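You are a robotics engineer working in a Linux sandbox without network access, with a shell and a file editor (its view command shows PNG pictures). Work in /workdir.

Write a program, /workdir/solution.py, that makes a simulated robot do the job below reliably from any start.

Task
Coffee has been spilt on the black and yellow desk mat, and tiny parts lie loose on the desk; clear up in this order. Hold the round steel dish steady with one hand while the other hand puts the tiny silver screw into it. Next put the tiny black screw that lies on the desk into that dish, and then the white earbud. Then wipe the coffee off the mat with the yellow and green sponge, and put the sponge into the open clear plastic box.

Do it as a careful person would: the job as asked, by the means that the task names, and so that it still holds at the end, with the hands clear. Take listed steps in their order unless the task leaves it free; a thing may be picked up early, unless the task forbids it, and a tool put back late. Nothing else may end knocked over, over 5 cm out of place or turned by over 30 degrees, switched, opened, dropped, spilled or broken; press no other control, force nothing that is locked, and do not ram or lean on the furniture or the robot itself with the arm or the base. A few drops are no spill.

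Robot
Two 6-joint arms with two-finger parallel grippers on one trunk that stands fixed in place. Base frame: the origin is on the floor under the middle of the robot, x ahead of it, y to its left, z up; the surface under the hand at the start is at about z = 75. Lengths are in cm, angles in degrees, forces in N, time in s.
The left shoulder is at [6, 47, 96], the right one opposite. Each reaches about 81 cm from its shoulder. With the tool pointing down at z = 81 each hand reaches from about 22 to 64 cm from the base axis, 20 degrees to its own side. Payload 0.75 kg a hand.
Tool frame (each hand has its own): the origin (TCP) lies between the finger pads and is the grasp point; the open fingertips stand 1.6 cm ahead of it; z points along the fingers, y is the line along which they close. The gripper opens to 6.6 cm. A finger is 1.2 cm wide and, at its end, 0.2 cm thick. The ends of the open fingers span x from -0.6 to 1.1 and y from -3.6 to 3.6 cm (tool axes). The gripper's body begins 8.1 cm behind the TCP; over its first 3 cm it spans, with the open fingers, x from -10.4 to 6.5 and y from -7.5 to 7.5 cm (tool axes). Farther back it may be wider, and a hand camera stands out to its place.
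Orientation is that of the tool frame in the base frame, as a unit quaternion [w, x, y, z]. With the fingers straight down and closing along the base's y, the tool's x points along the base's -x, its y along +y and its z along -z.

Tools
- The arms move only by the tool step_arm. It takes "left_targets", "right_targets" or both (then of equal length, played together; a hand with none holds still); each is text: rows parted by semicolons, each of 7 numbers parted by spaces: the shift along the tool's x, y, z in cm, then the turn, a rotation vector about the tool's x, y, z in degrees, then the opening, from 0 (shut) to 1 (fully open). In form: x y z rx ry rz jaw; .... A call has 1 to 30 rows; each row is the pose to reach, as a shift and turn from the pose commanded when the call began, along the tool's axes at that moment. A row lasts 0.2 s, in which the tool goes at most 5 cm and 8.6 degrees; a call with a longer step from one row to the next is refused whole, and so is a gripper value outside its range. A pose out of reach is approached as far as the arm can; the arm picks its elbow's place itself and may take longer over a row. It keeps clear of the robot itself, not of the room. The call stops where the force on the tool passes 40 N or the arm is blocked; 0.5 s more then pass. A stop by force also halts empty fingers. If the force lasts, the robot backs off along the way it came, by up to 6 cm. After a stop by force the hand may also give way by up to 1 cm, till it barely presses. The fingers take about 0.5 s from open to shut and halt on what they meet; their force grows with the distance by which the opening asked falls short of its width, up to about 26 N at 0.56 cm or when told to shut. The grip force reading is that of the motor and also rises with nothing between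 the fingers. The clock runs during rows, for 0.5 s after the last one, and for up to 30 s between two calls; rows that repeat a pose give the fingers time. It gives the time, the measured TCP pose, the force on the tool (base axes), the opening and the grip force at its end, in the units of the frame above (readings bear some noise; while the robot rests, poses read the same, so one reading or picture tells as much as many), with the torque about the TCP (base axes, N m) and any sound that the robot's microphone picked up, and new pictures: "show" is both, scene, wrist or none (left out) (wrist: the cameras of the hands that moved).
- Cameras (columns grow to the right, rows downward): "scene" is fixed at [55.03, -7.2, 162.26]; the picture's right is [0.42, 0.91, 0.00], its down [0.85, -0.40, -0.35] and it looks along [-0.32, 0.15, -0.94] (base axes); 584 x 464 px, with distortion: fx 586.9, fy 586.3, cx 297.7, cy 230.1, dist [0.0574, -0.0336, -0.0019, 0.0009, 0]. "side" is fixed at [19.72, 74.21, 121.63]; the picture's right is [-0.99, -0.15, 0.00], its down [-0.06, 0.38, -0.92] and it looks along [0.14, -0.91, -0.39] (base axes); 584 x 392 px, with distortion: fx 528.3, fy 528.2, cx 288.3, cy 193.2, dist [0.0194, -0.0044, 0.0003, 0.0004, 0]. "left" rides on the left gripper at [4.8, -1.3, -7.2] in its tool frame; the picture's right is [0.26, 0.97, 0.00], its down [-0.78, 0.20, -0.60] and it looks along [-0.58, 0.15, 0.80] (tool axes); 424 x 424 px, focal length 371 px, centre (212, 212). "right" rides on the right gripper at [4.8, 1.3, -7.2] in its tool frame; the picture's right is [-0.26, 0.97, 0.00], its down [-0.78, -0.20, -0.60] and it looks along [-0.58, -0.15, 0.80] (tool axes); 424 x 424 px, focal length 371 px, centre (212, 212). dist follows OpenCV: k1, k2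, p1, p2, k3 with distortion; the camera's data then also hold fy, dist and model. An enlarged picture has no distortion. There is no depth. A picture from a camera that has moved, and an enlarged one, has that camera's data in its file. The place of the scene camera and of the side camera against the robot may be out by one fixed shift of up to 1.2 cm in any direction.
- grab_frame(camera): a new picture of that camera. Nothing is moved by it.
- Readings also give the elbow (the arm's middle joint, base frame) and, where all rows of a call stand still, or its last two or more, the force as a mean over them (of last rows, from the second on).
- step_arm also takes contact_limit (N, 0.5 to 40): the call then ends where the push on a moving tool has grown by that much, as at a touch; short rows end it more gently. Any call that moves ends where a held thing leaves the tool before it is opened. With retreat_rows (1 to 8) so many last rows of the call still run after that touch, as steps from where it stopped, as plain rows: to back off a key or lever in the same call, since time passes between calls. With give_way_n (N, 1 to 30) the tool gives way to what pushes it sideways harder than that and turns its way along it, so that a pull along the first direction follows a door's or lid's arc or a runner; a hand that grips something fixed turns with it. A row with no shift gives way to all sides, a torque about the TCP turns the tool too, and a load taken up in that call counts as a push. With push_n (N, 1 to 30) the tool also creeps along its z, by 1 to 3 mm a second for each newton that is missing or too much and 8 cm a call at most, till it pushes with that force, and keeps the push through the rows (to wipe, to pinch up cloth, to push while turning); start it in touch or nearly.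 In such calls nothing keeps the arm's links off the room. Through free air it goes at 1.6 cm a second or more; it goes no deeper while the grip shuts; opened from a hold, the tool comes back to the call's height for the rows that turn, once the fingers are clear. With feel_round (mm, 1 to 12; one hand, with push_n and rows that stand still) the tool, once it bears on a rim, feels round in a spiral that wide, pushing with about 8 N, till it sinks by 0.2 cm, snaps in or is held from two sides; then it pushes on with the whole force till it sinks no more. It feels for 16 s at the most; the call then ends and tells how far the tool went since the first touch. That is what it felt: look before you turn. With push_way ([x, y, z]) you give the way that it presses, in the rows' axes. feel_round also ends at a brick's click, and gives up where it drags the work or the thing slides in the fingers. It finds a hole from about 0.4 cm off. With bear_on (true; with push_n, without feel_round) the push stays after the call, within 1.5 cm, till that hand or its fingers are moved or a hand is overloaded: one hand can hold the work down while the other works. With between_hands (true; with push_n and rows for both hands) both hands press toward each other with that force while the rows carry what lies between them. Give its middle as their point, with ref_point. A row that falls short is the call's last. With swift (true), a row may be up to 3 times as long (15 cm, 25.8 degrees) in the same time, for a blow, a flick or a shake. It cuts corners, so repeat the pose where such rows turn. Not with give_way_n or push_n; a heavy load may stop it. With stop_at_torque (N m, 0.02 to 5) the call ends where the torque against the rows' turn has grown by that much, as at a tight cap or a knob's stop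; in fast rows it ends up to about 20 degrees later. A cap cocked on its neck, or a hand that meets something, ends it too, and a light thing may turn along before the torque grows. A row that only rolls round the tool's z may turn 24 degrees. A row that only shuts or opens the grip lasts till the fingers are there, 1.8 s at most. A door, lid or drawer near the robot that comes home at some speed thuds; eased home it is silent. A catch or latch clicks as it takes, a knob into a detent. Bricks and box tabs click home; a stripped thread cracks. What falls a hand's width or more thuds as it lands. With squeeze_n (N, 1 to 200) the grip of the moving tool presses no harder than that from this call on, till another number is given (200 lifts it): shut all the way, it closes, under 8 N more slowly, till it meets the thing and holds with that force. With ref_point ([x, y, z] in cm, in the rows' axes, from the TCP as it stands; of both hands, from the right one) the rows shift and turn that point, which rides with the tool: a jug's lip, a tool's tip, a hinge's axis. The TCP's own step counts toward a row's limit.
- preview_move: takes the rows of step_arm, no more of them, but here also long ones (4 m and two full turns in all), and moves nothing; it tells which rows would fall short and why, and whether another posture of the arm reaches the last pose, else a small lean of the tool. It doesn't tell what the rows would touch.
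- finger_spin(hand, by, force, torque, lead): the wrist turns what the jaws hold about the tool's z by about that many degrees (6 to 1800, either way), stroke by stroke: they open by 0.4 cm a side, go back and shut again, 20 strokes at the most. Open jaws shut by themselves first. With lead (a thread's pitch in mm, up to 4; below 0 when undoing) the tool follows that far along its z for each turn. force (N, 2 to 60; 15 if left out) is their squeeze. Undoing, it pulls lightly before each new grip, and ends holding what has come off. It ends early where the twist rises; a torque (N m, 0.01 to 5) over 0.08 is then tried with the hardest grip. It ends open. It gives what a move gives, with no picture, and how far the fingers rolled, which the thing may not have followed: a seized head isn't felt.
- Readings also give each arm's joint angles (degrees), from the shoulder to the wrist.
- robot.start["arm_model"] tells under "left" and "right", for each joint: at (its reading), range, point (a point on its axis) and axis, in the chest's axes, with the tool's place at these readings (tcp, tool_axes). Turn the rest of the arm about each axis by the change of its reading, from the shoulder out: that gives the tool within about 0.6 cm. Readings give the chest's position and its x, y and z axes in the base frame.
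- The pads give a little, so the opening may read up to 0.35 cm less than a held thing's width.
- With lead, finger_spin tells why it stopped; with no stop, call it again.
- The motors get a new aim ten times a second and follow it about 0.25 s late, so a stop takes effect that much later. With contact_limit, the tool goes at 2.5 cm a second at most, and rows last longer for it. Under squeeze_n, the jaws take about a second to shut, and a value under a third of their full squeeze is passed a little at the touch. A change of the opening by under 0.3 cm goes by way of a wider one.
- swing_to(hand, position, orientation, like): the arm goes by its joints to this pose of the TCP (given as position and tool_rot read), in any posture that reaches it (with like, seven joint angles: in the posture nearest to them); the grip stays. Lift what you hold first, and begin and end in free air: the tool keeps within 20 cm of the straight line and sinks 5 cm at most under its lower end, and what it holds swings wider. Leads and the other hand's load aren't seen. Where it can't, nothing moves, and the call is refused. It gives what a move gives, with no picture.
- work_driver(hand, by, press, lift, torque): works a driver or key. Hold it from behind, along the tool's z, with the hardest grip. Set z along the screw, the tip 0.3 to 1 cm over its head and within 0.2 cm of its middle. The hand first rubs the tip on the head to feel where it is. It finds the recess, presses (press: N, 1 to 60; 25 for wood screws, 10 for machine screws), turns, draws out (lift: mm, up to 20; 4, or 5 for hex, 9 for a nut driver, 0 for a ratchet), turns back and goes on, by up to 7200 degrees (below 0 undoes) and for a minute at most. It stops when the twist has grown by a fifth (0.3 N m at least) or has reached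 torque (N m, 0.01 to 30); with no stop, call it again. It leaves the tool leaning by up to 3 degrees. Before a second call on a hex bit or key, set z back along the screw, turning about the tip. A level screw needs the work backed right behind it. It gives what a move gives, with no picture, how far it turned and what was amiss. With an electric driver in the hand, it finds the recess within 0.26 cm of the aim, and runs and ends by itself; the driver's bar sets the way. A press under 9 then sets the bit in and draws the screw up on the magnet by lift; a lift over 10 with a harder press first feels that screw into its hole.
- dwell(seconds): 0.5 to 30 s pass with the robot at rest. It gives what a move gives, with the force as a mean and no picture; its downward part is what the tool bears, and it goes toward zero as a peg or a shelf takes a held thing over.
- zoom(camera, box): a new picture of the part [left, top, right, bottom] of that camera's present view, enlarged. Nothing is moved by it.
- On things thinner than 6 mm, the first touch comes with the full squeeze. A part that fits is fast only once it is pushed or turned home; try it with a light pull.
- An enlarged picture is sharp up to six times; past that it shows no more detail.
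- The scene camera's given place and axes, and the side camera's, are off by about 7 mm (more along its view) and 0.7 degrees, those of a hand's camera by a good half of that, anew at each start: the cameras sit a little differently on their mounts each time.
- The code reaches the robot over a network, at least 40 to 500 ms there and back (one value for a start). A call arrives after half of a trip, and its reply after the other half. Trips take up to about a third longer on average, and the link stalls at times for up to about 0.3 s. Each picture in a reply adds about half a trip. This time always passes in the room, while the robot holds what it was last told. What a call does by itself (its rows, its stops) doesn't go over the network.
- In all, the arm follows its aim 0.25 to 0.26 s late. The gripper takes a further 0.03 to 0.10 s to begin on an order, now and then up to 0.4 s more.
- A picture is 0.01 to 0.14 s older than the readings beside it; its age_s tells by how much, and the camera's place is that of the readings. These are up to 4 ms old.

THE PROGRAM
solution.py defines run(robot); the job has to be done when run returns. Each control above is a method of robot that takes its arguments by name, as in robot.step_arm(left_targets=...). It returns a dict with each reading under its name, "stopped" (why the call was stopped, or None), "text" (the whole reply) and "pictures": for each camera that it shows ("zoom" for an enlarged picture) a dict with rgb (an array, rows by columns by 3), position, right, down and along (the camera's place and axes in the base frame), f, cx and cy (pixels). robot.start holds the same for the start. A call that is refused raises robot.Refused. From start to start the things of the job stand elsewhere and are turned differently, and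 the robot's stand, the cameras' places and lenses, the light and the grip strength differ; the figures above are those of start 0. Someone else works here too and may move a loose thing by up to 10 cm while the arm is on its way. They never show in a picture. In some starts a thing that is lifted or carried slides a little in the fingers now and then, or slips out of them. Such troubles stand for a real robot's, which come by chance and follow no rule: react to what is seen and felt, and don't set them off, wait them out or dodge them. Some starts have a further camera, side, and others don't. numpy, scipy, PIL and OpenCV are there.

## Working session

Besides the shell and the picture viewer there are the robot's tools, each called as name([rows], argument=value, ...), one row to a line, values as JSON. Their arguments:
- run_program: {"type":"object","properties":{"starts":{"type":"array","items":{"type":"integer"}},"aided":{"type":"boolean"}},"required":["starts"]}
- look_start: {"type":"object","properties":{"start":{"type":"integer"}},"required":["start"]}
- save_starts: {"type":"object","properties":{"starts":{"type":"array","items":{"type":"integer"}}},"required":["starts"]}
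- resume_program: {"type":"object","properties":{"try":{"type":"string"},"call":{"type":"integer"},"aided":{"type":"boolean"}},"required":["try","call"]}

Start 0 reads:
time_s: 0.0
left_position: [32.14, 14.93, 104.37]
left_tool_rot: [-0.004, 0.0, 1.0, 0.004]
left_force: [1.1, -0.6, 0.9]
left_torque: [0.09, 0.07, 0.01]
left_grip_width: 6.59
left_grasp_force: 0.1
left_joint angles: [50.8, 11.1, 0.0, 78.8, 0.0, 90.8, 50.7]
left_elbow: [13.29, 38.01, 124.29]
right_position: [34.09, -9.6, 99.57]
right_tool_rot: [-0.004, -0.001, 1.0, -0.004]
right_force: [0.3, 0.1, 0.5]
right_torque: [-0.03, 0.0, 0.03]
right_grip_width: 6.59
right_grasp_force: 0.0
right_joint angles: [53.1, 22.7, 0.0, 70.8, 0.0, 87.2, 53.0]
right_elbow: [16.3, -33.3, 121.38]
chest position: [-0.0, -0.0, 95.99]
chest axes: [[1.0, 0.0, 0.0], [0.0, 1.0, 0.0], [0.0, 0.0, 1.0]]
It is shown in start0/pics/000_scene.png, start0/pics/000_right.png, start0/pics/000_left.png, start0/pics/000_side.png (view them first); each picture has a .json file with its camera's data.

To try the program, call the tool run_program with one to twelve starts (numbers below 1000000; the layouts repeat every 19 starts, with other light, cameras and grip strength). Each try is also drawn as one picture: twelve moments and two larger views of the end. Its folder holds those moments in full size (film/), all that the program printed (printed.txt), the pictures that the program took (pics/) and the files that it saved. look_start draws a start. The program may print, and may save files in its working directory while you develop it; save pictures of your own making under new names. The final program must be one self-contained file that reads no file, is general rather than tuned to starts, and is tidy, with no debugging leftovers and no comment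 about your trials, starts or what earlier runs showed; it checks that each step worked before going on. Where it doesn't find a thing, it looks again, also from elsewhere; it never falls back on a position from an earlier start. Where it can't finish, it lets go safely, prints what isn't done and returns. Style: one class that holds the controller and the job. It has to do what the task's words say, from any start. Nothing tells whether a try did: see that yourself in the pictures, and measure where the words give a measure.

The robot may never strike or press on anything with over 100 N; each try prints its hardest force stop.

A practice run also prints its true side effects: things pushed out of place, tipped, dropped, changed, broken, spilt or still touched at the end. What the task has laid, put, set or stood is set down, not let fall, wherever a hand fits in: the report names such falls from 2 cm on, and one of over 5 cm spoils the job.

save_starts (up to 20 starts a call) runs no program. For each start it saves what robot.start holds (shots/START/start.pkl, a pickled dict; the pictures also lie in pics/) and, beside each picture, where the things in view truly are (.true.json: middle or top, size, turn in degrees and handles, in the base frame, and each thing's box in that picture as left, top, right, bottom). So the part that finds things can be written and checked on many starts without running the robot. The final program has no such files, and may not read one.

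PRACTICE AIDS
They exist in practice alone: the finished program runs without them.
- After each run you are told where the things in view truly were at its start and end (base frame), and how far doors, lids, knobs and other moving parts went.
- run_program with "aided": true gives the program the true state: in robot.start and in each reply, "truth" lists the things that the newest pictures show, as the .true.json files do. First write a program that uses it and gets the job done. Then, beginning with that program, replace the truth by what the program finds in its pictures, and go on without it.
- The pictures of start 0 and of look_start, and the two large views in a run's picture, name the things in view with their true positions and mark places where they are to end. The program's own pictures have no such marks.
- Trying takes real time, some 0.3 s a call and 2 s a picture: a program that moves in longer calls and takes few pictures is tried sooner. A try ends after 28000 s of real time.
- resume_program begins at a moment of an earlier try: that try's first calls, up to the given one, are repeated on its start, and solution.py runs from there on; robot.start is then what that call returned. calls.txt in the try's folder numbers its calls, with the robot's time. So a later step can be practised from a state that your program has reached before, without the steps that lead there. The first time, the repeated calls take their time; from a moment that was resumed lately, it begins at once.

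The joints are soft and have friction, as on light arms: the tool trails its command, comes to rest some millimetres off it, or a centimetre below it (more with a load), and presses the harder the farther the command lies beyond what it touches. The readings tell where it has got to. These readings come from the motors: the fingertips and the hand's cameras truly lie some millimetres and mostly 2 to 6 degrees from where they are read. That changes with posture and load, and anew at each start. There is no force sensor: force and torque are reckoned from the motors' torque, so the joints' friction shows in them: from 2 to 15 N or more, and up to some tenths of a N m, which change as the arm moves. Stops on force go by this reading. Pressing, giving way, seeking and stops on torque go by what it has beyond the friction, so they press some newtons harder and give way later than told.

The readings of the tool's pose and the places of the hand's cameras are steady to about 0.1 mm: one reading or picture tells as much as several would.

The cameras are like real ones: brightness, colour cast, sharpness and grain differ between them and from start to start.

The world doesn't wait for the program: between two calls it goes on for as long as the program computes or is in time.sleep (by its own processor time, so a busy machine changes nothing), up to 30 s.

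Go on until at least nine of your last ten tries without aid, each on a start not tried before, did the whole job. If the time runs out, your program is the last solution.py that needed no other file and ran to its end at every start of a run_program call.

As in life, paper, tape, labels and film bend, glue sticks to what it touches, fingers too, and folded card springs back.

```bash
cd /workdir; ls -laR . | head -50; cat start0/pics/*.json; nproc; free -g; python3 -c "import sys, numpy, scipy, cv2, PIL; print(sys.version, numpy.__version__, scipy.__version__, cv2.__version__, PIL.__version__)"
```

```text
.:
total 16
drwxr-xr-x  4 agent agent 4096 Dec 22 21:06 .
drwxr-xr-x 22 root  root  4096 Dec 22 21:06 ..
drwxr-xr-x  2 agent agent 4096 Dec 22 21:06 pics
drwxr-xr-x  3 agent agent 4096 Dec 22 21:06 start0

./pics:
total 8
drwxr-xr-x 2 agent agent 4096 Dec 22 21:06 .
drwxr-xr-x 4 agent agent 4096 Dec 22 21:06 ..

./start0:
total 12
drwxr-xr-x 3 agent agent 4096 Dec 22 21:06 .
drwxr-xr-x 4 agent agent 4096 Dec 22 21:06 ..
drwxr-xr-x 2 agent agent 4096 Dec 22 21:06 pics

./start0/pics:
total 1288
drwxr-xr-x 2 agent agent   4096 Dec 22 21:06 .
drwxr-xr-x 3 agent agent   4096 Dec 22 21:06 ..
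-rw-r--r-- 1 agent agent    194 Jan  1  1970 000_left.json
-rw-r--r-- 1 agent agent 306738 Jan  1  1970 000_left.png
-rw-r--r-- 1 agent agent    195 Jan  1  1970 000_right.json
-rw-r--r-- 1 agent agent 262176 Jan  1  1970 000_right.png
-rw-r--r-- 1 agent agent    273 Jan  1  1970 000_scene.json
-rw-r--r-- 1 agent agent 379022 Jan  1  1970 000_scene.png
-rw-r--r-- 1 agent agent    275 Jan  1  1970 000_side.json
-rw-r--r-- 1 agent agent 337046 Jan  1  1970 000_side.png
{"position": [27.35, 13.56, 111.57], "right": [-0.2556, 0.9668, 0.01], "down": [0.7792, 0.1998, 0.5941], "along": [0.5724, 0.1596, -0.8043], "f": 371.2, "cx": 212.0, "cy": 212.0, "age_s": 0.047}{"position": [29.24, -8.34, 106.75], "right": [0.254, 0.9672, -0.0109], "down": [0.7794, -0.198, 0.5945], "along": [0.5728, -0.1595, -0.804], "f": 371.2, "cx": 212.0, "cy": 212.0, "age_s": 0.053}{"position": [55.03, -7.2, 162.26], "right": [0.4222, 0.9065, 0.0], "down": [0.8499, -0.3959, -0.3477], "along": [-0.3152, 0.1468, -0.9376], "f": 586.9, "cx": 297.7, "cy": 230.1, "fy": 586.3, "dist": [0.0574, -0.0336, -0.0019, 0.0009, 0], "model": "radial", "age_s": 0.068}{"position": [19.72, 74.21, 121.63], "right": [-0.9892, -0.1466, 0.0], "down": [-0.0567, 0.3826, -0.9222], "along": [0.1352, -0.9122, -0.3868], "f": 528.3, "cx": 288.3, "cy": 193.2, "fy": 528.2, "dist": [0.0194, -0.0044, 0.0003, 0.0004, 0], "model": "radial", "age_s": 0.065}2
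               total        used        free      shared  buff/cache   available
Mem:               3           0           3           0           0           3
Swap:              0           0           0
3.13.15 (main, Aug  5 2026, 12:25:43) [GCC 15.3.0] 2.3.5 1.16.1 4.12.0 12.3.0
```

View /workdir/start0/pics/000_scene.png

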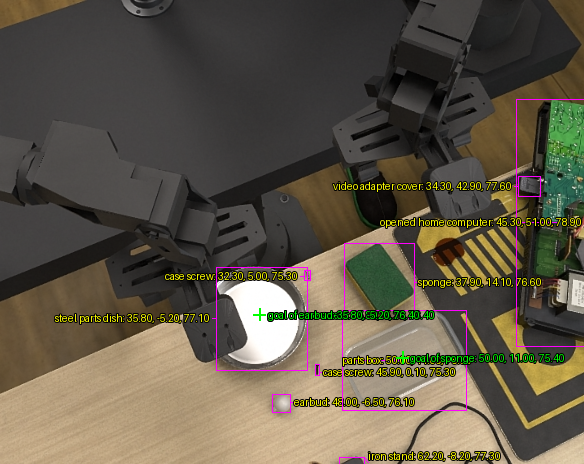

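View /workdir/start0/pics/000_right.png

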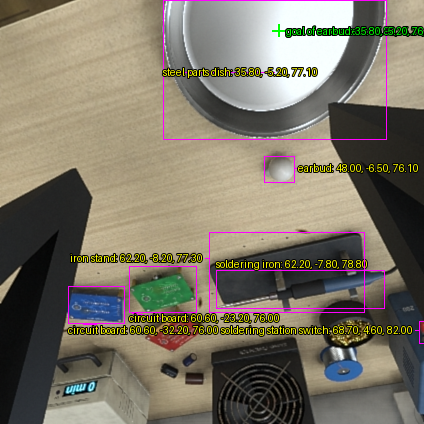

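View /workdir/start0/pics/000_left.png

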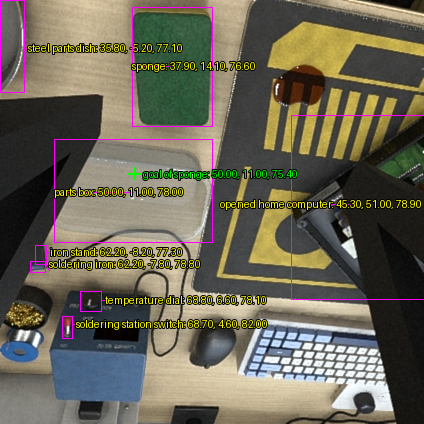

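View /workdir/start0/pics/000_side.png

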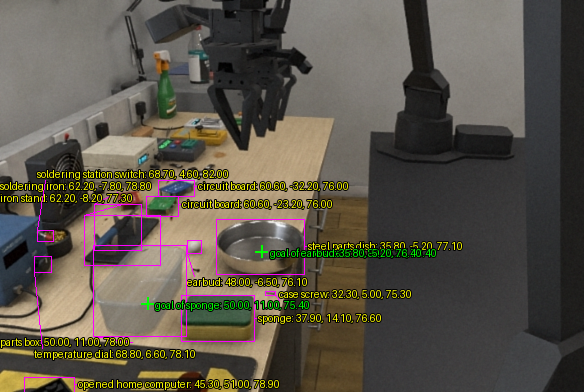

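save_starts(starts=[0,1,2,3,4,5,6,7,8,9,10,11,12,13,14,15,16,17,18,19])

```text
shots/0: start.pkl, pics/000_scene.true.json, pics/000_right.true.json, pics/000_left.true.json, pics/000_side.true.json
shots/1: start.pkl, pics/000_scene.true.json, pics/000_right.true.json, pics/000_left.true.json, pics/000_side.true.json
shots/2: start.pkl, pics/000_scene.true.json, pics/000_right.true.json, pics/000_left.true.json, pics/000_side.true.json
shots/3: start.pkl, pics/000_scene.true.json, pics/000_right.true.json, pics/000_left.true.json, pics/000_side.true.json
shots/4: start.pkl, pics/000_scene.true.json, pics/000_right.true.json, pics/000_left.true.json, pics/000_side.true.json
shots/5: start.pkl, pics/000_scene.true.json, pics/000_right.true.json, pics/000_left.true.json, pics/000_side.true.json
shots/6: start.pkl, pics/000_scene.true.json, pics/000_right.true.json, pics/000_left.true.json, pics/000_side.true.json
shots/7: start.pkl, pics/000_scene.true.json, pics/000_right.true.json, pics/000_left.true.json, pics/000_side.true.json
shots/8: start.pkl, pics/000_scene.true.json, pics/000_right.true.json, pics/000_left.true.json, pics/000_side.true.json
shots/9: start.pkl, pics/000_scene.true.json, pics/000_right.true.json, pics/000_left.true.json, pics/000_side.true.json
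shots/10: start.pkl, pics/000_scene.true.json, pics/000_right.true.json, pics/000_left.true.json, pics/000_side.true.json
shots/11: start.pkl, pics/000_scene.true.json, pics/000_right.true.json, pics/000_left.true.json, pics/000_side.true.json
shots/12: start.pkl, pics/000_scene.true.json, pics/000_right.true.json, pics/000_left.true.json, pics/000_side.true.json
shots/13: start.pkl, pics/000_scene.true.json, pics/000_right.true.json, pics/000_left.true.json, pics/000_side.true.json
shots/14: start.pkl, pics/000_scene.true.json, pics/000_right.true.json, pics/000_left.true.json, pics/000_side.true.json
shots/15: start.pkl, pics/000_scene.true.json, pics/000_right.true.json, pics/000_left.true.json, pics/000_side.true.json
shots/16: start.pkl, pics/000_scene.true.json, pics/000_right.true.json, pics/000_left.true.json, pics/000_side.true.json
shots/17: start.pkl, pics/000_scene.true.json, pics/000_right.true.json, pics/000_left.true.json, pics/000_side.true.json
shots/18: start.pkl, pics/000_scene.true.json, pics/000_right.true.json, pics/000_left.true.json, pics/000_side.true.json
shots/19: start.pkl, pics/000_scene.true.json, pics/000_right.true.json, pics/000_left.true.json, pics/000_side.true.json
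```

```bash
cd /workdir; ls shots/0 shots/0/pics; cat shots/0/pics/000_scene.true.json; echo; python3 -c "
import pickle
s=pickle.load(open('shots/0/start.pkl','rb'))
for k,v in s.items():
    if k=='pictures':
        for c,p in v.items(): print(c,{a:(b if a!='rgb' else b.shape) for a,b in p.items()})
    else: print(k,repr(v))
"
```

```text
shots/0:
pics
start.pkl

shots/0/pics:
000_left.json
000_left.png
000_left.true.json
000_right.json
000_right.png
000_right.true.json
000_scene.json
000_scene.png
000_scene.true.json
000_side.json
000_side.png
000_side.true.json
{"time_s": 0.0, "things": [{"name": "steel parts dish", "centre": [35.8, -5.2, 77.1], "size": [15.0, 14.6, 4.2], "yaw": -88.0, "tilt": 0, "foot_top_z": [75.0, 79.2], "box": [216, 267, 307, 370]}, {"name": "case screw", "centre": [32.3, 5.0, 75.3], "size": [1.6, 0.6, 0.6], "yaw": -10.0, "tilt": 1, "foot_top_z": [75.0, 75.7], "box": [304, 270, 310, 280]}, {"name": "parts dish", "top": [35.8, -5.2, 76.4], "size": [9.4, 9.4], "yaw": -88.0}, {"name": "case screw", "centre": [45.9, 0.1, 75.3], "size": [1.6, 0.6, 0.6], "yaw": -25.0, "tilt": 1, "foot_top_z": [75.0, 75.7], "box": [315, 364, 319, 375]}, {"name": "earbud", "centre": [48.0, -6.5, 76.1], "size": [2.4, 2.6, 2.2], "yaw": -28.0, "tilt": 0, "foot_top_z": [75.0, 77.1], "box": [272, 394, 290, 412]}, {"name": "sponge", "centre": [37.9, 14.1, 76.6], "corners": [[42.7, 11.7, 77.9], [41.9, 17.7, 76.7], [33.1, 16.5, 75.3], [33.9, 10.5, 76.7]], "top_z": 78.2, "box": [344, 243, 414, 318]}, {"name": "screw tub", "top": [50.0, 11.0, 75.4], "size": [13.0, 5.8], "yaw": -90.0}, {"name": "parts box", "centre": [50.0, 11.0, 78.0], "size": [16.2, 9.0, 6.1], "yaw": -90.0, "tilt": 0, "foot_top_z": [75.0, 81.1], "box": [342, 310, 466, 410]}, {"name": "soldering iron", "centre":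 [62.2, -7.8, 78.8], "size": [18.5, 1.7, 1.7], "yaw": -90.0, "tilt": 4, "foot_top_z": [77.9, 79.7]}, {"name": "iron stand", "centre": [62.2, -8.2, 77.3], "size": [17.5, 7.2, 4.7], "yaw": -90.0, "tilt": 0, "foot_top_z": [75.0, 79.7], "box": [339, 457, 364, 465]}, {"name": "circuit board", "centre": [60.6, -23.2, 76.0], "size": [6.8, 4.8, 1.9], "yaw": -86.0, "tilt": 0, "foot_top_z": [75.0, 76.9]}, {"name": "video adapter cover", "centre": [34.3, 42.9, 77.6], "size": [2.7, 3.7, 0.6], "yaw": -37.0, "tilt": 0, "foot_top_z": [77.3, 77.9], "box": [518, 176, 540, 196]}, {"name": "soldering station switch", "centre": [68.7, 4.6, 82.0], "handles": [[68.3, 4.6, 81.8]], "moves": "turns", "axis": [0.0, 1.0, 0.0], "pivot": [70.0, 4.6, 82.5], "now": -0.0, "shut_open": [0.0, 44.0]}, {"name": "circuit board", "centre": [60.6, -32.2, 76.0], "size": [6.8, 4.8, 1.9], "yaw": -114.0, "tilt": 0, "foot_top_z": [75.0, 76.9]}, {"name": "opened home computer", "centre": [45.3, 51.0, 78.9], "size": [39.4, 29.4, 7.2], "yaw": -37.0, "tilt": 0, "foot_top_z": [75.3, 82.5], "box": [516, 99, 598, 346]}, {"name": "temperature dial", "centre": [68.8, 6.6, 78.1], "handles": [[68.5, 6.6, 78.1]], "moves": "turns", "axis": [1.0, 0.0, 0.0], "pivot": [70.0, 6.6, 78.1], "now": 0.0, "shut_open": [0.0, 270.0]}]}
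stopped None
text 'time_s: 0.0\nleft_position: [32.14, 14.93, 104.37]\nleft_tool_rot: [-0.004, 0.0, 1.0, 0.004]\nleft_force: [1.1, -0.6, 0.9]\nleft_torque: [0.09, 0.07, 0.01]\nleft_grip_width: 6.59\nleft_grasp_force: 0.1\nleft_joint angles: [50.8, 11.1, 0.0, 78.8, 0.0, 90.8, 50.7]\nleft_elbow: [13.29, 38.01, 124.29]\nright_position: [34.09, -9.6, 99.57]\nright_tool_rot: [-0.004, -0.001, 1.0, -0.004]\nright_force: [0.3, 0.1, 0.5]\nright_torque: [-0.03, 0.0, 0.03]\nright_grip_width: 6.59\nright_grasp_force: 0.0\nright_joint angles: [53.1, 22.7, 0.0, 70.8, 0.0, 87.2, 53.0]\nright_elbow: [16.3, -33.3, 121.38]\nchest position: [-0.0, -0.0, 95.99]\nchest axes: [[1.0, 0.0, 0.0], [0.0, 1.0, 0.0], [0.0, 0.0, 1.0]]'
time_s 0.0
left_position [32.14, 14.93, 104.37]
left_tool_rot [-0.004, 0.0, 1.0, 0.004]
left_force [1.1, -0.6, 0.9]
left_torque [0.09, 0.07, 0.01]
left_grip_width 6.59
left_grasp_force 0.1
left_joint angles [50.8, 11.1, 0.0, 78.8, 0.0, 90.8, 50.7]
left_elbow [13.29, 38.01, 124.29]
right_position [34.09, -9.6, 99.57]
right_tool_rot [-0.004, -0.001, 1.0, -0.004]
right_force [0.3, 0.1, 0.5]
right_torque [-0.03, 0.0, 0.03]
right_grip_width 6.59
right_grasp_force 0.0
right_joint angles [53.1, 22.7, 0.0, 70.8, 0.0, 87.2, 53.0]
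right_elbow [16.3, -33.3, 121.38]
chest position [-0.0, -0.0, 95.99]
chest axes [[1.0, 0.0, 0.0], [0.0, 1.0, 0.0], [0.0, 0.0, 1.0]]
scene {'position': array([ 55.03,  -7.2 , 162.26]), 'right': array([0.4222, 0.9065, 0.    ]), 'down': array([ 0.8499, -0.3959, -0.3477]), 'along': array([-0.3152,  0.1468, -0.9376]), 'f': 586.9, 'cx': 297.7, 'cy': 230.1, 'fy': 586.3, 'dist': array([ 0.0574, -0.0336, -0.0019,  0.0009,  0.    ]), 'model': 'radial', 'age_s': 0.068, 'rgb': (464, 584, 3)}
right {'position': array([ 29.24,  -8.34, 106.75]), 'right': array([ 0.254 ,  0.9672, -0.0109]), 'down': array([ 0.7794, -0.198 ,  0.5945]), 'along': array([ 0.5728, -0.1595, -0.804 ]), 'f': 371.2, 'cx': 212.0, 'cy': 212.0, 'age_s': 0.053, 'rgb': (424, 424, 3)}
left {'position': array([ 27.35,  13.56, 111.57]), 'right': array([-0.2556,  0.9668,  0.01  ]), 'down': array([0.7792, 0.1998, 0.5941]), 'along': array([ 0.5724,  0.1596, -0.8043]), 'f': 371.2, 'cx': 212.0, 'cy': 212.0, 'age_s': 0.047, 'rgb': (424, 424, 3)}
side {'position': array([ 19.72,  74.21, 121.63]), 'right': array([-0.9892, -0.1466,  0.    ]), 'down': array([-0.0567,  0.3826, -0.9222]), 'along': array([ 0.1352, -0.9122, -0.3868]), 'f': 528.3, 'cx': 288.3, 'cy': 193.2, 'fy': 528.2, 'dist': array([ 0.0194, -0.0044,  0.0003,  0.0004,  0.    ]), 'model': 'radial', 'age_s': 0.065, 'rgb': (392, 584, 3)}
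arm_model {'left': {'at': [50.8, 11.05, 0.0, 78.84, 0.01, 90.8, 50.72], 'range': [[-175.0, 175.0], [-104.0, 70.0], [0.0, 0.0], [2.0, 178.0], [-175.0, 175.0], [-105.0, 126.0], [-175.0, 175.0]], 'point': [[6.0, 47.0, -4.8], [6.0, 47.0, 0.0], [6.0, 47.0, 0.0], [13.33, 38.01, 28.3], [25.97, 22.51, 28.34], [32.29, 14.76, 28.36], [32.21, 14.86, 17.88]], 'axis': [[0.0, 0.0, -1.0], [0.775, 0.632, 0.0], [0.0, 0.0, 0.0], [0.775, 0.632, 0.0], [-0.632, 0.775, -0.0018], [0.775, 0.632, -0.0002], [0.0078, -0.0092, 0.9999]], 'slides': [False, False, False, False, False, False, False], 'tcp': [32.14, 14.95, 8.38], 'tool_axes': [[-1.0, 0.0005, 0.007], [0.0006, 1.0, 0.0092], [-0.007, 0.0092, -0.9999]]}, 'right': {'at': [53.11, 22.71, 0.0, 70.79, 0.03, 87.2, 52.96], 'range': [[-175.0, 175.0], [-104.0, 70.0], [0.0, 0.0], [2.0, 178.0], [-175.0, 175.0], [-105.0, 126.0], [-175.0, 175.0]], 'point': [[6.0, -47.0, -4.81], [6.0, -47.0, 0.0], [6.0, -47.0, 0.0], [16.25, -33.34, 25.37], [28.24, -17.38, 24.15], [34.23, -9.39, 23.54], [34.15, -9.49, 13.07]], 'axis': [[0.0, 0.0, 1.0], [-0.7998, 0.6003, 0.0], [0.0, 0.0, 0.0], [-0.7998, 0.6003, 0.0], [0.5992, 0.7983, -0.0612], [-0.7997, 0.6004, 0.0005], [-0.0078, -0.0096, -0.9999]], 'slides': [False, False, False, False, False, False, False], 'tcp': [34.08, -9.59, 3.57], 'tool_axes': [[-1.0, -0.0017, 0.0071], [-0.0018, 1.0, -0.0095], [-0.0071, -0.0096, -0.9999]]}}
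```

```bash
cd /workdir; mkdir -p dev view; cat > dev/summ.py <<'E'
import json,glob,pickle,sys
import numpy as np
def truth(s):
    T=[]
    for f in sorted(glob.glob(f'shots/{s}/pics/*.true.json')):
        for t in json.load(open(f))['things']:
            t=dict(t); t.pop('box',None)
            if t not in T: T.append(t)
    return T
if __name__=='__main__':
  for s in range(20):
    st=pickle.load(open(f'shots/{s}/start.pkl','rb'))
    print('==',s,list(st['pictures']),st['left_position'],st['right_position'],st['pictures']['scene']['position'],st['pictures']['scene']['f'], st['chest position'])
    for t in truth(s):
        if t['name'] in('steel parts dish','case screw','earbud','sponge','parts box','opened home computer','iron stand'):
            print('  ',t['name'],t['centre'],t.get('size'),t.get('yaw'),t.get('tilt'),t.get('foot_top_z'),t.get('corners',''))
    print('   others',sorted(set(t['name'] for t in truth(s))))
E
python3 dev/summ.py
python3 -c "
from PIL import Image
for cam in ['scene','left','right','side']:
  for k in range(0,20,10):
    ims=[Image.open(f'shots/{s}/pics/000_{cam}.png') for s in range(k,k+10)]
    w,h=ims[0].size
    M=Image.new('RGB',(w*4,h*3))
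    for i,im in enumerate(ims): M.paste(im,((i%4)*w,(i//4)*h))
    M.save(f'view/{cam}_{k}.png')
"
```

```text
== 0 ['scene', 'right', 'left', 'side'] [32.14, 14.93, 104.37] [34.09, -9.6, 99.57] [ 55.03  -7.2  162.26] 586.9 [-0.0, -0.0, 95.99]
   steel parts dish [35.8, -5.2, 77.1] [15.0, 14.6, 4.2] -88.0 0 [75.0, 79.2] 
   case screw [32.3, 5.0, 75.3] [1.6, 0.6, 0.6] -10.0 1 [75.0, 75.7] 
   case screw [45.9, 0.1, 75.3] [1.6, 0.6, 0.6] -25.0 1 [75.0, 75.7] 
   earbud [48.0, -6.5, 76.1] [2.4, 2.6, 2.2] -28.0 0 [75.0, 77.1] 
   sponge [37.9, 14.1, 76.6] None None None None [[42.7, 11.7, 77.9], [41.9, 17.7, 76.7], [33.1, 16.5, 75.3], [33.9, 10.5, 76.7]]
   parts box [50.0, 11.0, 78.0] [16.2, 9.0, 6.1] -90.0 0 [75.0, 81.1] 
   iron stand [62.2, -8.2, 77.3] [17.5, 7.2, 4.7] -90.0 0 [75.0, 79.7] 
   opened home computer [45.3, 51.0, 78.9] [39.4, 29.4, 7.2] -37.0 0 [75.3, 82.5] 
   others ['case screw', 'circuit board', 'earbud', 'iron stand', 'opened home computer', 'parts box', 'parts dish', 'screw tub', 'soldering iron', 'soldering station switch', 'sponge', 'steel parts dish', 'temperature dial', 'video adapter cover']
== 1 ['scene', 'right', 'left', 'side'] [33.02, 12.68, 99.57] [32.71, -13.39, 99.69] [ 46.86  -1.47 169.11] 617.4 [-0.02, 0.0, 95.98]
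   steel parts dish [45.0, -12.1, 77.1] [15.0, 14.6, 4.2] -92.0 0 [75.0, 79.2] 
   case screw [41.7, -1.5, 75.3] [1.6, 0.6, 0.6] 115.0 1 [75.0, 75.7] 
   case screw [44.4, 8.4, 75.3] [1.6, 0.6, 0.6] -78.0 1 [75.0, 75.7] 
   earbud [38.0, -25.0, 76.1] [2.4, 2.6, 2.2] -45.0 0 [75.0, 77.1] 
   sponge [43.8, 15.7, 76.6] None None None None [[48.7, 13.4, 75.3], [47.8, 19.3, 76.7], [38.9, 18.0, 77.9], [39.8, 12.1, 75.3]]
   parts box [55.0, 11.0, 78.0] [16.2, 9.0, 6.1] -90.0 0 [75.0, 81.1] 
   iron stand [67.2, -8.3, 77.3] [17.5, 7.2, 4.7] -90.0 0 [75.0, 79.7] 
   opened home computer [50.3, 51.0, 78.9] [39.4, 29.4, 7.2] -37.0 0 [75.3, 82.5] 
   others ['case screw', 'circuit board', 'earbud', 'iron stand', 'opened home computer', 'parts box', 'parts dish', 'screw tub', 'soldering iron', 'sponge', 'steel parts dish', 'video adapter cover']
== 2 ['scene', 'right', 'left', 'side'] [30.77, 17.62, 107.46] [28.38, -5.84, 107.11] [ 54.58  -2.14 163.1 ] 590.1 [-0.02, 0.01, 96.0]
   steel parts dish [41.0, -4.0, 77.1] [15.0, 14.6, 4.2] -90.0 0 [75.0, 79.2] 
   case screw [31.7, 4.6, 75.3] [1.6, 0.6, 0.6] -114.0 15 [74.9, 75.7] 
   case screw [38.4, 5.6, 75.3] [1.6, 0.6, 0.6] -122.0 1 [75.0, 75.7] 
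   earbud [37.6, -14.8, 76.1] [2.4, 2.6, 2.2] 36.0 0 [75.0, 77.1] 
   sponge [39.2, 13.9, 76.6] None None None None [[43.4, 10.5, 76.7], [40.7, 19.1, 77.9], [35.0, 17.3, 75.3], [37.7, 8.7, 75.3]]
   parts box [50.0, 11.0, 78.0] [16.2, 9.0, 6.1] -90.0 0 [75.0, 81.1] 
   opened home computer [45.3, 51.0, 78.9] [39.4, 29.4, 7.2] -37.0 0 [75.3, 82.5] 
   others ['case screw', 'earbud', 'opened home computer', 'parts box', 'parts dish', 'screw tub', 'soldering iron', 'sponge', 'steel parts dish', 'video adapter cover']
== 3 ['scene', 'right', 'left', 'side'] [38.7, 32.02, 105.35] [28.85, -2.56, 104.31] [ 24.87  20.02 166.6 ] 617.4 [-0.0, 0.0, 96.0]
   steel parts dish [41.0, 1.0, 77.1] [15.0, 14.6, 4.2] -90.0 0 [75.0, 79.2] 
   case screw [34.9, 10.5, 75.3] [1.6, 0.6, 0.6] 150.0 1 [75.0, 75.7] 
   case screw [41.8, 12.3, 75.3] [1.6, 0.6, 0.6] -38.0 1 [75.0, 75.7] 
   earbud [37.8, -12.5, 76.1] [2.4, 2.6, 2.2] 61.0 0 [75.0, 77.1] 
   sponge [36.6, 18.9, 76.6] None None None None [[40.8, 15.5, 76.7], [38.2, 24.1, 77.9], [32.4, 22.3, 75.3], [35.0, 13.7, 75.3]]
   parts box [50.0, 16.0, 78.0] [16.2, 9.0, 6.1] -90.0 0 [75.0, 81.1] 
   opened home computer [45.3, 56.0, 78.9] [39.4, 29.4, 7.2] -37.0 0 [75.3, 82.5] 
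   iron stand [62.2, -3.2, 77.3] [17.5, 7.2, 4.7] -90.0 0 [75.0, 79.7] 
   others ['case screw', 'circuit board', 'earbud', 'iron cord', 'iron stand', 'opened home computer', 'parts box', 'parts dish', 'right key', 'screw tub', 'soldering iron', 'soldering station switch', 'sponge', 'steel parts dish', 'video adapter cover']
== 4 ['scene', 'right', 'left', 'side'] [30.97, 17.23, 108.47] [28.11, -7.07, 105.81] [ 57.03   6.22 171.99] 617.4 [0.0, -0.0, 96.0]
   steel parts dish [41.0, -4.0, 77.1] [15.0, 14.6, 4.2] -90.0 0 [75.0, 79.2] 
   case screw [31.3, -4.7, 75.3] [1.6, 0.6, 0.6] -169.0 15 [74.9, 75.7] 
   case screw [32.7, 6.2, 75.3] [1.6, 0.6, 0.6] -137.0 1 [75.0, 75.7] 
   earbud [53.4, -20.7, 76.1] [2.4, 2.6, 2.2] -121.0 0 [75.0, 77.1] 
   sponge [38.1, 13.4, 76.6] None None None None [[42.2, 9.9, 75.3], [39.8, 18.5, 76.7], [34.0, 16.9, 75.3], [36.4, 8.3, 75.3]]
   parts box [50.0, 11.0, 78.0] [16.2, 9.0, 6.1] -90.0 0 [75.0, 81.1] 
   others ['case screw', 'earbud', 'parts box', 'parts dish', 'screw tub', 'soldering iron', 'sponge', 'steel parts dish', 'video adapter cover']
== 5 ['scene', 'right', 'left', 'side'] [30.68, 17.66, 106.75] [27.86, -8.13, 106.32] [ 40.99  12.82 173.13] 611.0 [-0.03, 0.01, 95.99]
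   steel parts dish [45.6, -8.4, 77.1] [15.0, 14.6, 4.2] -106.0 0 [75.0, 79.2] 
   case screw [36.7, 10.9, 75.3] [1.6, 0.6, 0.6] -149.0 15 [74.9, 75.7] 
   case screw [43.2, 11.6, 75.3] [1.6, 0.6, 0.6] 24.0 1 [75.0, 75.7] 
   earbud [32.1, -13.3, 76.1] [2.4, 2.6, 2.2] 22.0 0 [75.0, 77.1] 
   sponge [38.9, 19.6, 76.6] None None None None [[43.6, 16.9, 75.3], [43.2, 22.9, 75.3], [34.3, 22.3, 76.7], [34.6, 16.3, 75.3]]
   parts box [50.0, 16.0, 78.0] [16.2, 9.0, 6.1] -90.0 0 [75.0, 81.1] 
   others ['case screw', 'earbud', 'parts box', 'parts dish', 'screw tub', 'soldering iron', 'sponge', 'steel parts dish', 'video adapter cover']
== 6 ['scene', 'right', 'left', 'side'] [26.69, 11.45, 106.64] [32.79, -13.45, 102.37] [ 52.63   8.   165.35] 591.6 [-0.0, -0.01, 95.99]
   steel parts dish [39.4, -7.8, 77.1] [15.0, 14.6, 4.2] 160.0 0 [75.0, 79.2] 
   case screw [38.7, 6.8, 75.3] [1.6, 0.6, 0.6] 47.0 1 [75.0, 75.7] 
   case screw [32.3, 7.8, 75.3] [1.6, 0.6, 0.6] -134.0 1 [75.0, 75.7] 
   earbud [38.2, -20.1, 76.1] [2.4, 2.6, 2.2] -75.0 0 [75.0, 77.1] 
   sponge [37.3, 14.7, 76.6] None None None None [[42.5, 16.1, 75.3], [34.0, 18.9, 77.9], [32.1, 13.3, 75.3], [40.6, 10.5, 75.3]]
   parts box [50.0, 11.0, 78.0] [16.2, 9.0, 6.1] -90.0 0 [75.0, 81.1] 
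   iron stand [62.2, -8.2, 77.3] [17.5, 7.2, 4.7] -90.0 0 [75.0, 79.7] 
   others ['case screw', 'circuit board', 'earbud', 'iron stand', 'parts box', 'parts dish', 'screw tub', 'soldering iron', 'sponge', 'steel parts dish', 'video adapter cover']
== 7 ['scene', 'right', 'left', 'side'] [32.8, 13.4, 102.36] [33.73, -10.72, 103.49] [ 90.91 -46.46 110.06] 544.5 [-0.0, -0.0, 95.98]
   steel parts dish [43.9, -9.6, 77.1] [15.0, 14.6, 4.2] -146.0 0 [75.0, 79.2] 
   case screw [38.4, 7.6, 75.3] [1.6, 0.6, 0.6] -45.0 1 [75.0, 75.7] 
   case screw [34.7, 5.3, 75.3] [1.6, 0.6, 0.6] 81.0 1 [75.0, 75.7] 
   earbud [34.9, -25.6, 76.1] [2.4, 2.6, 2.2] -151.0 0 [75.0, 77.1] 
   sponge [35.1, 14.2, 76.6] None None None None [[40.5, 14.6, 75.3], [32.7, 19.0, 76.7], [29.7, 13.8, 75.3], [37.6, 9.4, 75.3]]
   parts box [50.0, 11.0, 78.0] [16.2, 9.0, 6.1] -90.0 0 [75.0, 81.1] 
   iron stand [62.2, -8.2, 77.3] [17.5, 7.2, 4.7] -90.0 0 [75.0, 79.7] 
   opened home computer [45.3, 51.0, 78.9] [39.4, 29.4, 7.2] -37.0 0 [75.3, 82.5] 
   others ['case screw', 'circuit board', 'earbud', 'iron stand', 'opened home computer', 'parts box', 'parts dish', 'screw tub', 'soldering iron', 'soldering station switch', 'sponge', 'steel parts dish', 'temperature dial', 'video adapter cover']
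== 8 ['scene', 'right', 'left', 'side'] [31.0, 17.06, 106.06] [34.57, -7.64, 99.52] [ 42.08  -2.95 168.08] 600.3 [0.02, -0.02, 96.0]
   steel parts dish [41.0, -4.0, 77.1] [15.0, 14.6, 4.2] -90.0 0 [75.0, 79.2] 
   case screw [31.4, 3.6, 75.3] [1.6, 0.6, 0.6] -51.0 1 [75.0, 75.7] 
   case screw [43.3, 5.8, 75.3] [1.6, 0.6, 0.6] -31.0 1 [75.0, 75.7] 
   earbud [39.6, -19.0, 76.1] [2.4, 2.6, 2.2] 117.0 0 [75.0, 77.1] 
   sponge [35.0, 13.1, 76.6] None None None None [[40.4, 13.5, 75.3], [32.6, 17.9, 75.3], [29.6, 12.7, 75.3], [37.4, 8.3, 76.7]]
   parts box [50.0, 11.0, 78.0] [16.2, 9.0, 6.1] -90.0 0 [75.0, 81.1] 
   iron stand [62.2, -8.2, 77.3] [17.5, 7.2, 4.7] -90.0 0 [75.0, 79.7] 
   opened home computer [45.3, 51.0, 78.9] [39.4, 29.4, 7.2] -37.0 0 [75.3, 82.5] 
   others ['case screw', 'circuit board', 'earbud', 'iron stand', 'opened home computer', 'parts box', 'parts dish', 'screw tub', 'soldering iron', 'soldering station switch', 'sponge', 'steel parts dish', 'temperature dial', 'video adapter cover']
== 9 ['scene', 'right', 'left', 'side'] [32.02, 15.19, 104.4] [27.85, -8.18, 107.1] [ 37.97  -9.42 170.26] 617.4 [0.01, -0.03, 96.01]
   steel parts dish [41.0, -4.0, 77.1] [15.0, 14.6, 4.2] -90.0 0 [75.0, 79.2] 
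   case screw [38.5, 6.8, 75.3] [1.6, 0.6, 0.6] 74.0 1 [75.0, 75.7] 
   case screw [42.1, 5.8, 75.3] [1.6, 0.6, 0.6] -83.0 1 [75.0, 75.7] 
   earbud [51.5, -14.3, 76.1] [2.4, 2.6, 2.2] 85.0 0 [75.0, 77.1] 
   sponge [34.0, 15.2, 76.6] None None None None [[38.7, 17.8, 76.7], [29.8, 18.5, 77.9], [29.3, 12.5, 76.7], [38.2, 11.9, 75.3]]
   parts box [49.5, 12.2, 78.0] [16.2, 9.0, 6.1] 0.0 0 [75.0, 81.1] 
   opened home computer [45.3, 51.0, 78.9] [39.4, 29.4, 7.2] -37.0 0 [75.3, 82.5] 
   others ['case screw', 'earbud', 'opened home computer', 'parts box', 'parts dish', 'screw tub', 'soldering iron', 'soldering station switch', 'sponge', 'steel parts dish', 'video adapter cover']
== 10 ['scene', 'right', 'left', 'side'] [32.09, 15.04, 106.4] [34.68, -6.91, 103.16] [ 59.29   9.42 164.27] 615.2 [-0.01, -0.0, 96.0]
   steel parts dish [41.0, -4.0, 77.1] [15.0, 14.6, 4.2] -90.0 0 [75.0, 79.2] 
   case screw [35.2, 6.9, 75.3] [1.6, 0.6, 0.6] -30.0 1 [75.0, 75.7] 
   case screw [42.9, 8.7, 75.3] [1.6, 0.6, 0.6] 175.0 1 [75.0, 75.7] 
   earbud [43.2, -19.1, 76.1] [2.4, 2.6, 2.2] -99.0 0 [75.0, 77.1] 
   sponge [36.2, 13.1, 76.6] None None None None [[40.0, 9.3, 75.3], [38.3, 18.1, 75.3], [32.4, 16.9, 76.7], [34.1, 8.1, 77.9]]
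   parts box [50.0, 11.0, 78.0] [16.2, 9.0, 6.1] -90.0 0 [75.0, 81.1] 
   iron stand [62.2, -8.3, 77.3] [17.5, 7.2, 4.7] -90.0 0 [75.0, 79.7] 
   others ['case screw', 'circuit board', 'earbud', 'iron stand', 'parts box', 'parts dish', 'screw tub', 'soldering iron', 'soldering station switch', 'sponge', 'steel parts dish', 'temperature dial', 'video adapter cover']
== 11 ['scene', 'right', 'left', 'side'] [30.99, 17.25, 108.69] [27.57, -9.07, 107.8] [ 51.44  11.1  166.13] 617.4 [-0.01, -0.01, 96.01]
   steel parts dish [41.0, -4.0, 77.1] [15.0, 14.6, 4.2] -90.0 0 [75.0, 79.2] 
   case screw [37.3, 7.3, 75.3] [1.6, 0.6, 0.6] -98.0 15 [74.9, 75.7] 
   case screw [40.5, 5.6, 75.3] [1.6, 0.6, 0.6] -10.0 1 [75.0, 75.7] 
   earbud [41.3, -19.5, 76.1] [2.4, 2.6, 2.2] 106.0 0 [75.0, 77.1] 
   sponge [36.5, 13.1, 76.6] None None None None [[41.1, 10.3, 77.9], [40.9, 16.2, 75.3], [31.9, 15.9, 75.3], [32.1, 9.9, 76.7]]
   parts box [50.0, 11.0, 78.0] [16.2, 9.0, 6.1] -90.0 0 [75.0, 81.1] 
   others ['case screw', 'earbud', 'parts box', 'parts dish', 'screw tub', 'sponge', 'steel parts dish', 'video adapter cover']
== 12 ['scene', 'right', 'left', 'side'] [35.24, 22.55, 103.21] [34.59, -7.38, 103.01] [ 62.56   6.65 162.49] 604.3 [0.02, 0.0, 96.02]
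   steel parts dish [46.0, 1.0, 77.1] [15.0, 14.6, 4.2] -90.0 0 [75.0, 79.2] 
   case screw [35.8, 7.3, 75.3] [1.6, 0.6, 0.6] -40.0 1 [75.0, 75.7] 
   case screw [35.7, 4.8, 75.3] [1.6, 0.6, 0.6] -11.0 1 [75.0, 75.7] 
   earbud [37.5, -11.5, 76.1] [2.4, 2.6, 2.2] -120.0 0 [75.0, 77.1] 
   sponge [43.4, 19.4, 76.6] None None None None [[46.5, 23.8, 75.3], [40.5, 24.0, 75.3], [40.3, 15.0, 76.7], [46.3, 14.8, 75.3]]
   parts box [55.0, 16.0, 78.0] [16.2, 9.0, 6.1] -90.0 0 [75.0, 81.1] 
   opened home computer [50.3, 56.0, 78.9] [39.4, 29.4, 7.2] -37.0 0 [75.3, 82.5] 
   iron stand [67.2, -3.3, 77.3] [17.5, 7.2, 4.7] -90.0 0 [75.0, 79.7] 
   others ['case screw', 'circuit board', 'earbud', 'iron stand', 'opened home computer', 'parts box', 'parts dish', 'screw tub', 'soldering iron', 'sponge', 'steel parts dish', 'video adapter cover']
== 13 ['scene', 'right', 'left', 'side'] [30.76, 17.64, 111.2] [32.63, -13.77, 106.16] [ 43.23  -2.18 169.77] 617.4 [-0.01, -0.0, 95.99]
   steel parts dish [41.0, -4.0, 77.1] [15.0, 14.6, 4.2] -90.0 0 [75.0, 79.2] 
   case screw [39.7, 8.5, 75.3] [1.6, 0.6, 0.6] 59.0 1 [75.0, 75.7] 
   case screw [32.3, 6.0, 75.3] [1.6, 0.6, 0.6] -4.0 1 [75.0, 75.7] 
   earbud [34.9, -26.6, 76.1] [2.4, 2.6, 2.2] 65.0 0 [75.0, 77.1] 
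   sponge [38.9, 15.2, 76.6] None None None None [[43.3, 12.2, 77.9], [43.4, 18.1, 75.3], [34.5, 18.2, 75.3], [34.4, 12.3, 76.7]]
   parts box [50.0, 11.0, 78.0] [16.2, 9.0, 6.1] -90.0 0 [75.0, 81.1] 
   iron stand [62.2, -8.2, 77.3] [17.5, 7.2, 4.7] -90.0 0 [75.0, 79.7] 
   others ['case screw', 'circuit board', 'earbud', 'iron stand', 'parts box', 'parts dish', 'screw tub', 'soldering iron', 'sponge', 'steel parts dish', 'video adapter cover']
== 14 ['scene', 'right', 'left', 'side'] [32.93, 13.2, 105.33] [33.9, -10.11, 99.49] [ 61.37  -2.75 168.29] 617.4 [0.01, -0.0, 96.01]
   steel parts dish [40.8, -10.4, 77.1] [15.0, 14.6, 4.2] 0.0 0 [75.0, 79.2] 
   case screw [31.2, -5.4, 75.3] [1.6, 0.6, 0.6] -18.0 15 [74.9, 75.7] 
   case screw [40.0, 7.1, 75.3] [1.6, 0.6, 0.6] 171.0 1 [75.0, 75.7] 
   earbud [47.0, -25.3, 76.1] [2.4, 2.6, 2.2] -74.0 0 [75.0, 77.1] 
   sponge [36.0, 13.6, 76.6] None None None None [[41.0, 15.6, 75.3], [36.0, 19.0, 76.7], [31.0, 11.6, 77.9], [36.0, 8.2, 76.7]]
   parts box [50.0, 11.0, 78.0] [16.2, 9.0, 6.1] -90.0 0 [75.0, 81.1] 
   iron stand [62.2, -8.2, 77.3] [17.5, 7.2, 4.7] -90.0 0 [75.0, 79.7] 
   others ['case screw', 'circuit board', 'earbud', 'iron stand', 'parts box', 'parts dish', 'screw tub', 'soldering iron', 'soldering station switch', 'sponge', 'steel parts dish', 'temperature dial', 'video adapter cover']
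== 15 ['scene', 'right', 'left', 'side'] [43.35, 34.27, 102.55] [28.35, -6.13, 106.03] [ 66.19   2.31 168.66] 617.4 [-0.01, -0.01, 95.99]
   steel parts dish [46.0, 1.0, 77.1] [15.0, 14.6, 4.2] -90.0 0 [75.0, 79.2] 
   case screw [41.7, 11.7, 75.3] [1.6, 0.6, 0.6] -173.0 15 [74.9, 75.7] 
   case screw [44.6, 11.1, 75.3] [1.6, 0.6, 0.6] 164.0 1 [75.0, 75.7] 
   earbud [45.6, -24.4, 76.1] [2.4, 2.6, 2.2] -28.0 0 [75.0, 77.1] 
   sponge [41.9, 18.4, 76.6] None None None None [[45.8, 22.1, 75.3], [39.9, 23.4, 76.7], [38.0, 14.7, 77.9], [43.9, 13.4, 75.3]]
   opened home computer [50.3, 56.0, 78.9] [39.4, 29.4, 7.2] -37.0 0 [75.3, 82.5] 
   parts box [55.0, 16.0, 78.0] [16.2, 9.0, 6.1] -90.0 0 [75.0, 81.1] 
   others ['case screw', 'down key', 'earbud', 'iron cord', 'left key', 'opened home computer', 'parts box', 'parts dish', 'right key', 'screw tub', 'second ctrl key', 'soldering station switch', 'sponge', 'steel parts dish', 'video adapter cover']
== 16 ['scene', 'right', 'left', 'side'] [30.65, 17.85, 110.16] [27.94, -7.65, 107.78] [ 46.9    7.62 173.06] 617.4 [0.01, -0.0, 96.02]
   steel parts dish [37.6, -4.4, 77.1] [15.0, 14.6, 4.2] -110.0 0 [75.0, 79.2] 
   case screw [31.6, 10.7, 75.3] [1.6, 0.6, 0.6] -83.0 15 [74.9, 75.7] 
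   case screw [40.5, 13.6, 75.3] [1.6, 0.6, 0.6] 147.0 1 [75.0, 75.7] 
   earbud [51.7, -13.8, 76.1] [2.4, 2.6, 2.2] -177.0 0 [75.0, 77.1] 
   sponge [36.0, 20.0, 76.6] None None None None [[40.5, 17.0, 77.9], [40.5, 23.0, 75.3], [31.5, 23.0, 75.3], [31.5, 17.0, 75.3]]
   parts box [50.0, 16.0, 78.0] [16.2, 9.0, 6.1] -90.0 0 [75.0, 81.1] 
   others ['case screw', 'earbud', 'parts box', 'parts dish', 'screw tub', 'sponge', 'steel parts dish', 'video adapter cover']
== 17 ['scene', 'right', 'left', 'side'] [33.01, 12.86, 99.72] [30.38, -18.21, 108.05] [ 33.26   8.71 173.46] 613.5 [-0.02, 0.01, 96.01]
   steel parts dish [46.0, -9.0, 77.1] [15.0, 14.6, 4.2] -90.0 0 [75.0, 79.2] 
   case screw [36.3, -9.9, 75.3] [1.6, 0.6, 0.6] 143.0 1 [75.0, 75.7] 
   case screw [43.8, 1.9, 75.3] [1.6, 0.6, 0.6] 76.0 1 [75.0, 75.7] 
   earbud [49.2, -35.2, 76.1] [2.4, 2.6, 2.2] -88.0 0 [75.0, 77.1] 
   sponge [43.2, 8.1, 76.6] None None None None [[47.8, 10.9, 75.3], [38.8, 11.2, 75.3], [38.6, 5.2, 75.3], [47.6, 4.9, 76.7]]
   parts box [55.0, 6.0, 78.0] [16.2, 9.0, 6.1] -90.0 0 [75.0, 81.1] 
   opened home computer [50.3, 46.0, 78.9] [39.4, 29.4, 7.2] -37.0 0 [75.3, 82.5] 
   others ['case screw', 'earbud', 'opened home computer', 'parts box', 'parts dish', 'screw tub', 'sponge', 'steel parts dish']
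== 18 ['scene', 'right', 'left', 'side'] [39.37, 27.84, 106.88] [33.88, -10.23, 99.58] [ 17.58  20.26 164.46] 617.4 [0.0, 0.0, 96.01]
   steel parts dish [41.0, -4.0, 77.1] [15.0, 14.6, 4.2] -90.0 0 [75.0, 79.2] 
   case screw [33.2, 5.5, 75.3] [1.6, 0.6, 0.6] -43.0 1 [75.0, 75.7] 
   case screw [43.1, 7.8, 75.3] [1.6, 0.6, 0.6] 28.0 1 [75.0, 75.7] 
   earbud [33.2, -16.2, 76.1] [2.4, 2.6, 2.2] 139.0 0 [75.0, 77.1] 
   sponge [34.8, 13.7, 76.6] None None None None [[39.6, 16.1, 76.7], [34.4, 19.1, 75.3], [30.0, 11.3, 75.3], [35.2, 8.3, 75.3]]
   parts box [50.0, 11.0, 78.0] [16.2, 9.0, 6.1] -90.0 0 [75.0, 81.1] 
   opened home computer [45.3, 51.0, 78.9] [39.4, 29.4, 7.2] -37.0 0 [75.3, 82.5] 
   iron stand [62.2, -8.2, 77.3] [17.5, 7.2, 4.7] -90.0 0 [75.0, 79.7] 
   others ['case screw', 'circuit board', 'earbud', 'iron stand', 'opened home computer', 'parts box', 'parts dish', 'screw tub', 'soldering iron', 'soldering station switch', 'sponge', 'steel parts dish', 'video adapter cover']
== 19 ['scene', 'right', 'left', 'side'] [26.14, 12.67, 108.97] [34.23, -9.14, 102.91] [ 55.62  -3.58 162.7 ] 586.4 [0.0, -0.01, 96.0]
   steel parts dish [35.8, -5.2, 77.1] [15.0, 14.6, 4.2] -88.0 0 [75.0, 79.2] 
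   case screw [32.3, 5.0, 75.3] [1.6, 0.6, 0.6] -10.0 1 [75.0, 75.7] 
   case screw [45.9, 0.1, 75.3] [1.6, 0.6, 0.6] -25.0 1 [75.0, 75.7] 
   earbud [48.0, -6.5, 76.1] [2.4, 2.6, 2.2] -28.0 0 [75.0, 77.1] 
   sponge [37.9, 14.1, 76.6] None None None None [[42.7, 11.7, 77.9], [41.9, 17.7, 76.7], [33.1, 16.5, 75.3], [33.9, 10.5, 76.7]]
   parts box [50.0, 11.0, 78.0] [16.2, 9.0, 6.1] -90.0 0 [75.0, 81.1] 
   iron stand [62.2, -8.3, 77.3] [17.5, 7.2, 4.7] -90.0 0 [75.0, 79.7] 
   others ['case screw', 'circuit board', 'earbud', 'iron stand', 'parts box', 'parts dish', 'screw tub', 'soldering iron', 'soldering station switch', 'sponge', 'steel parts dish', 'video adapter cover']
```

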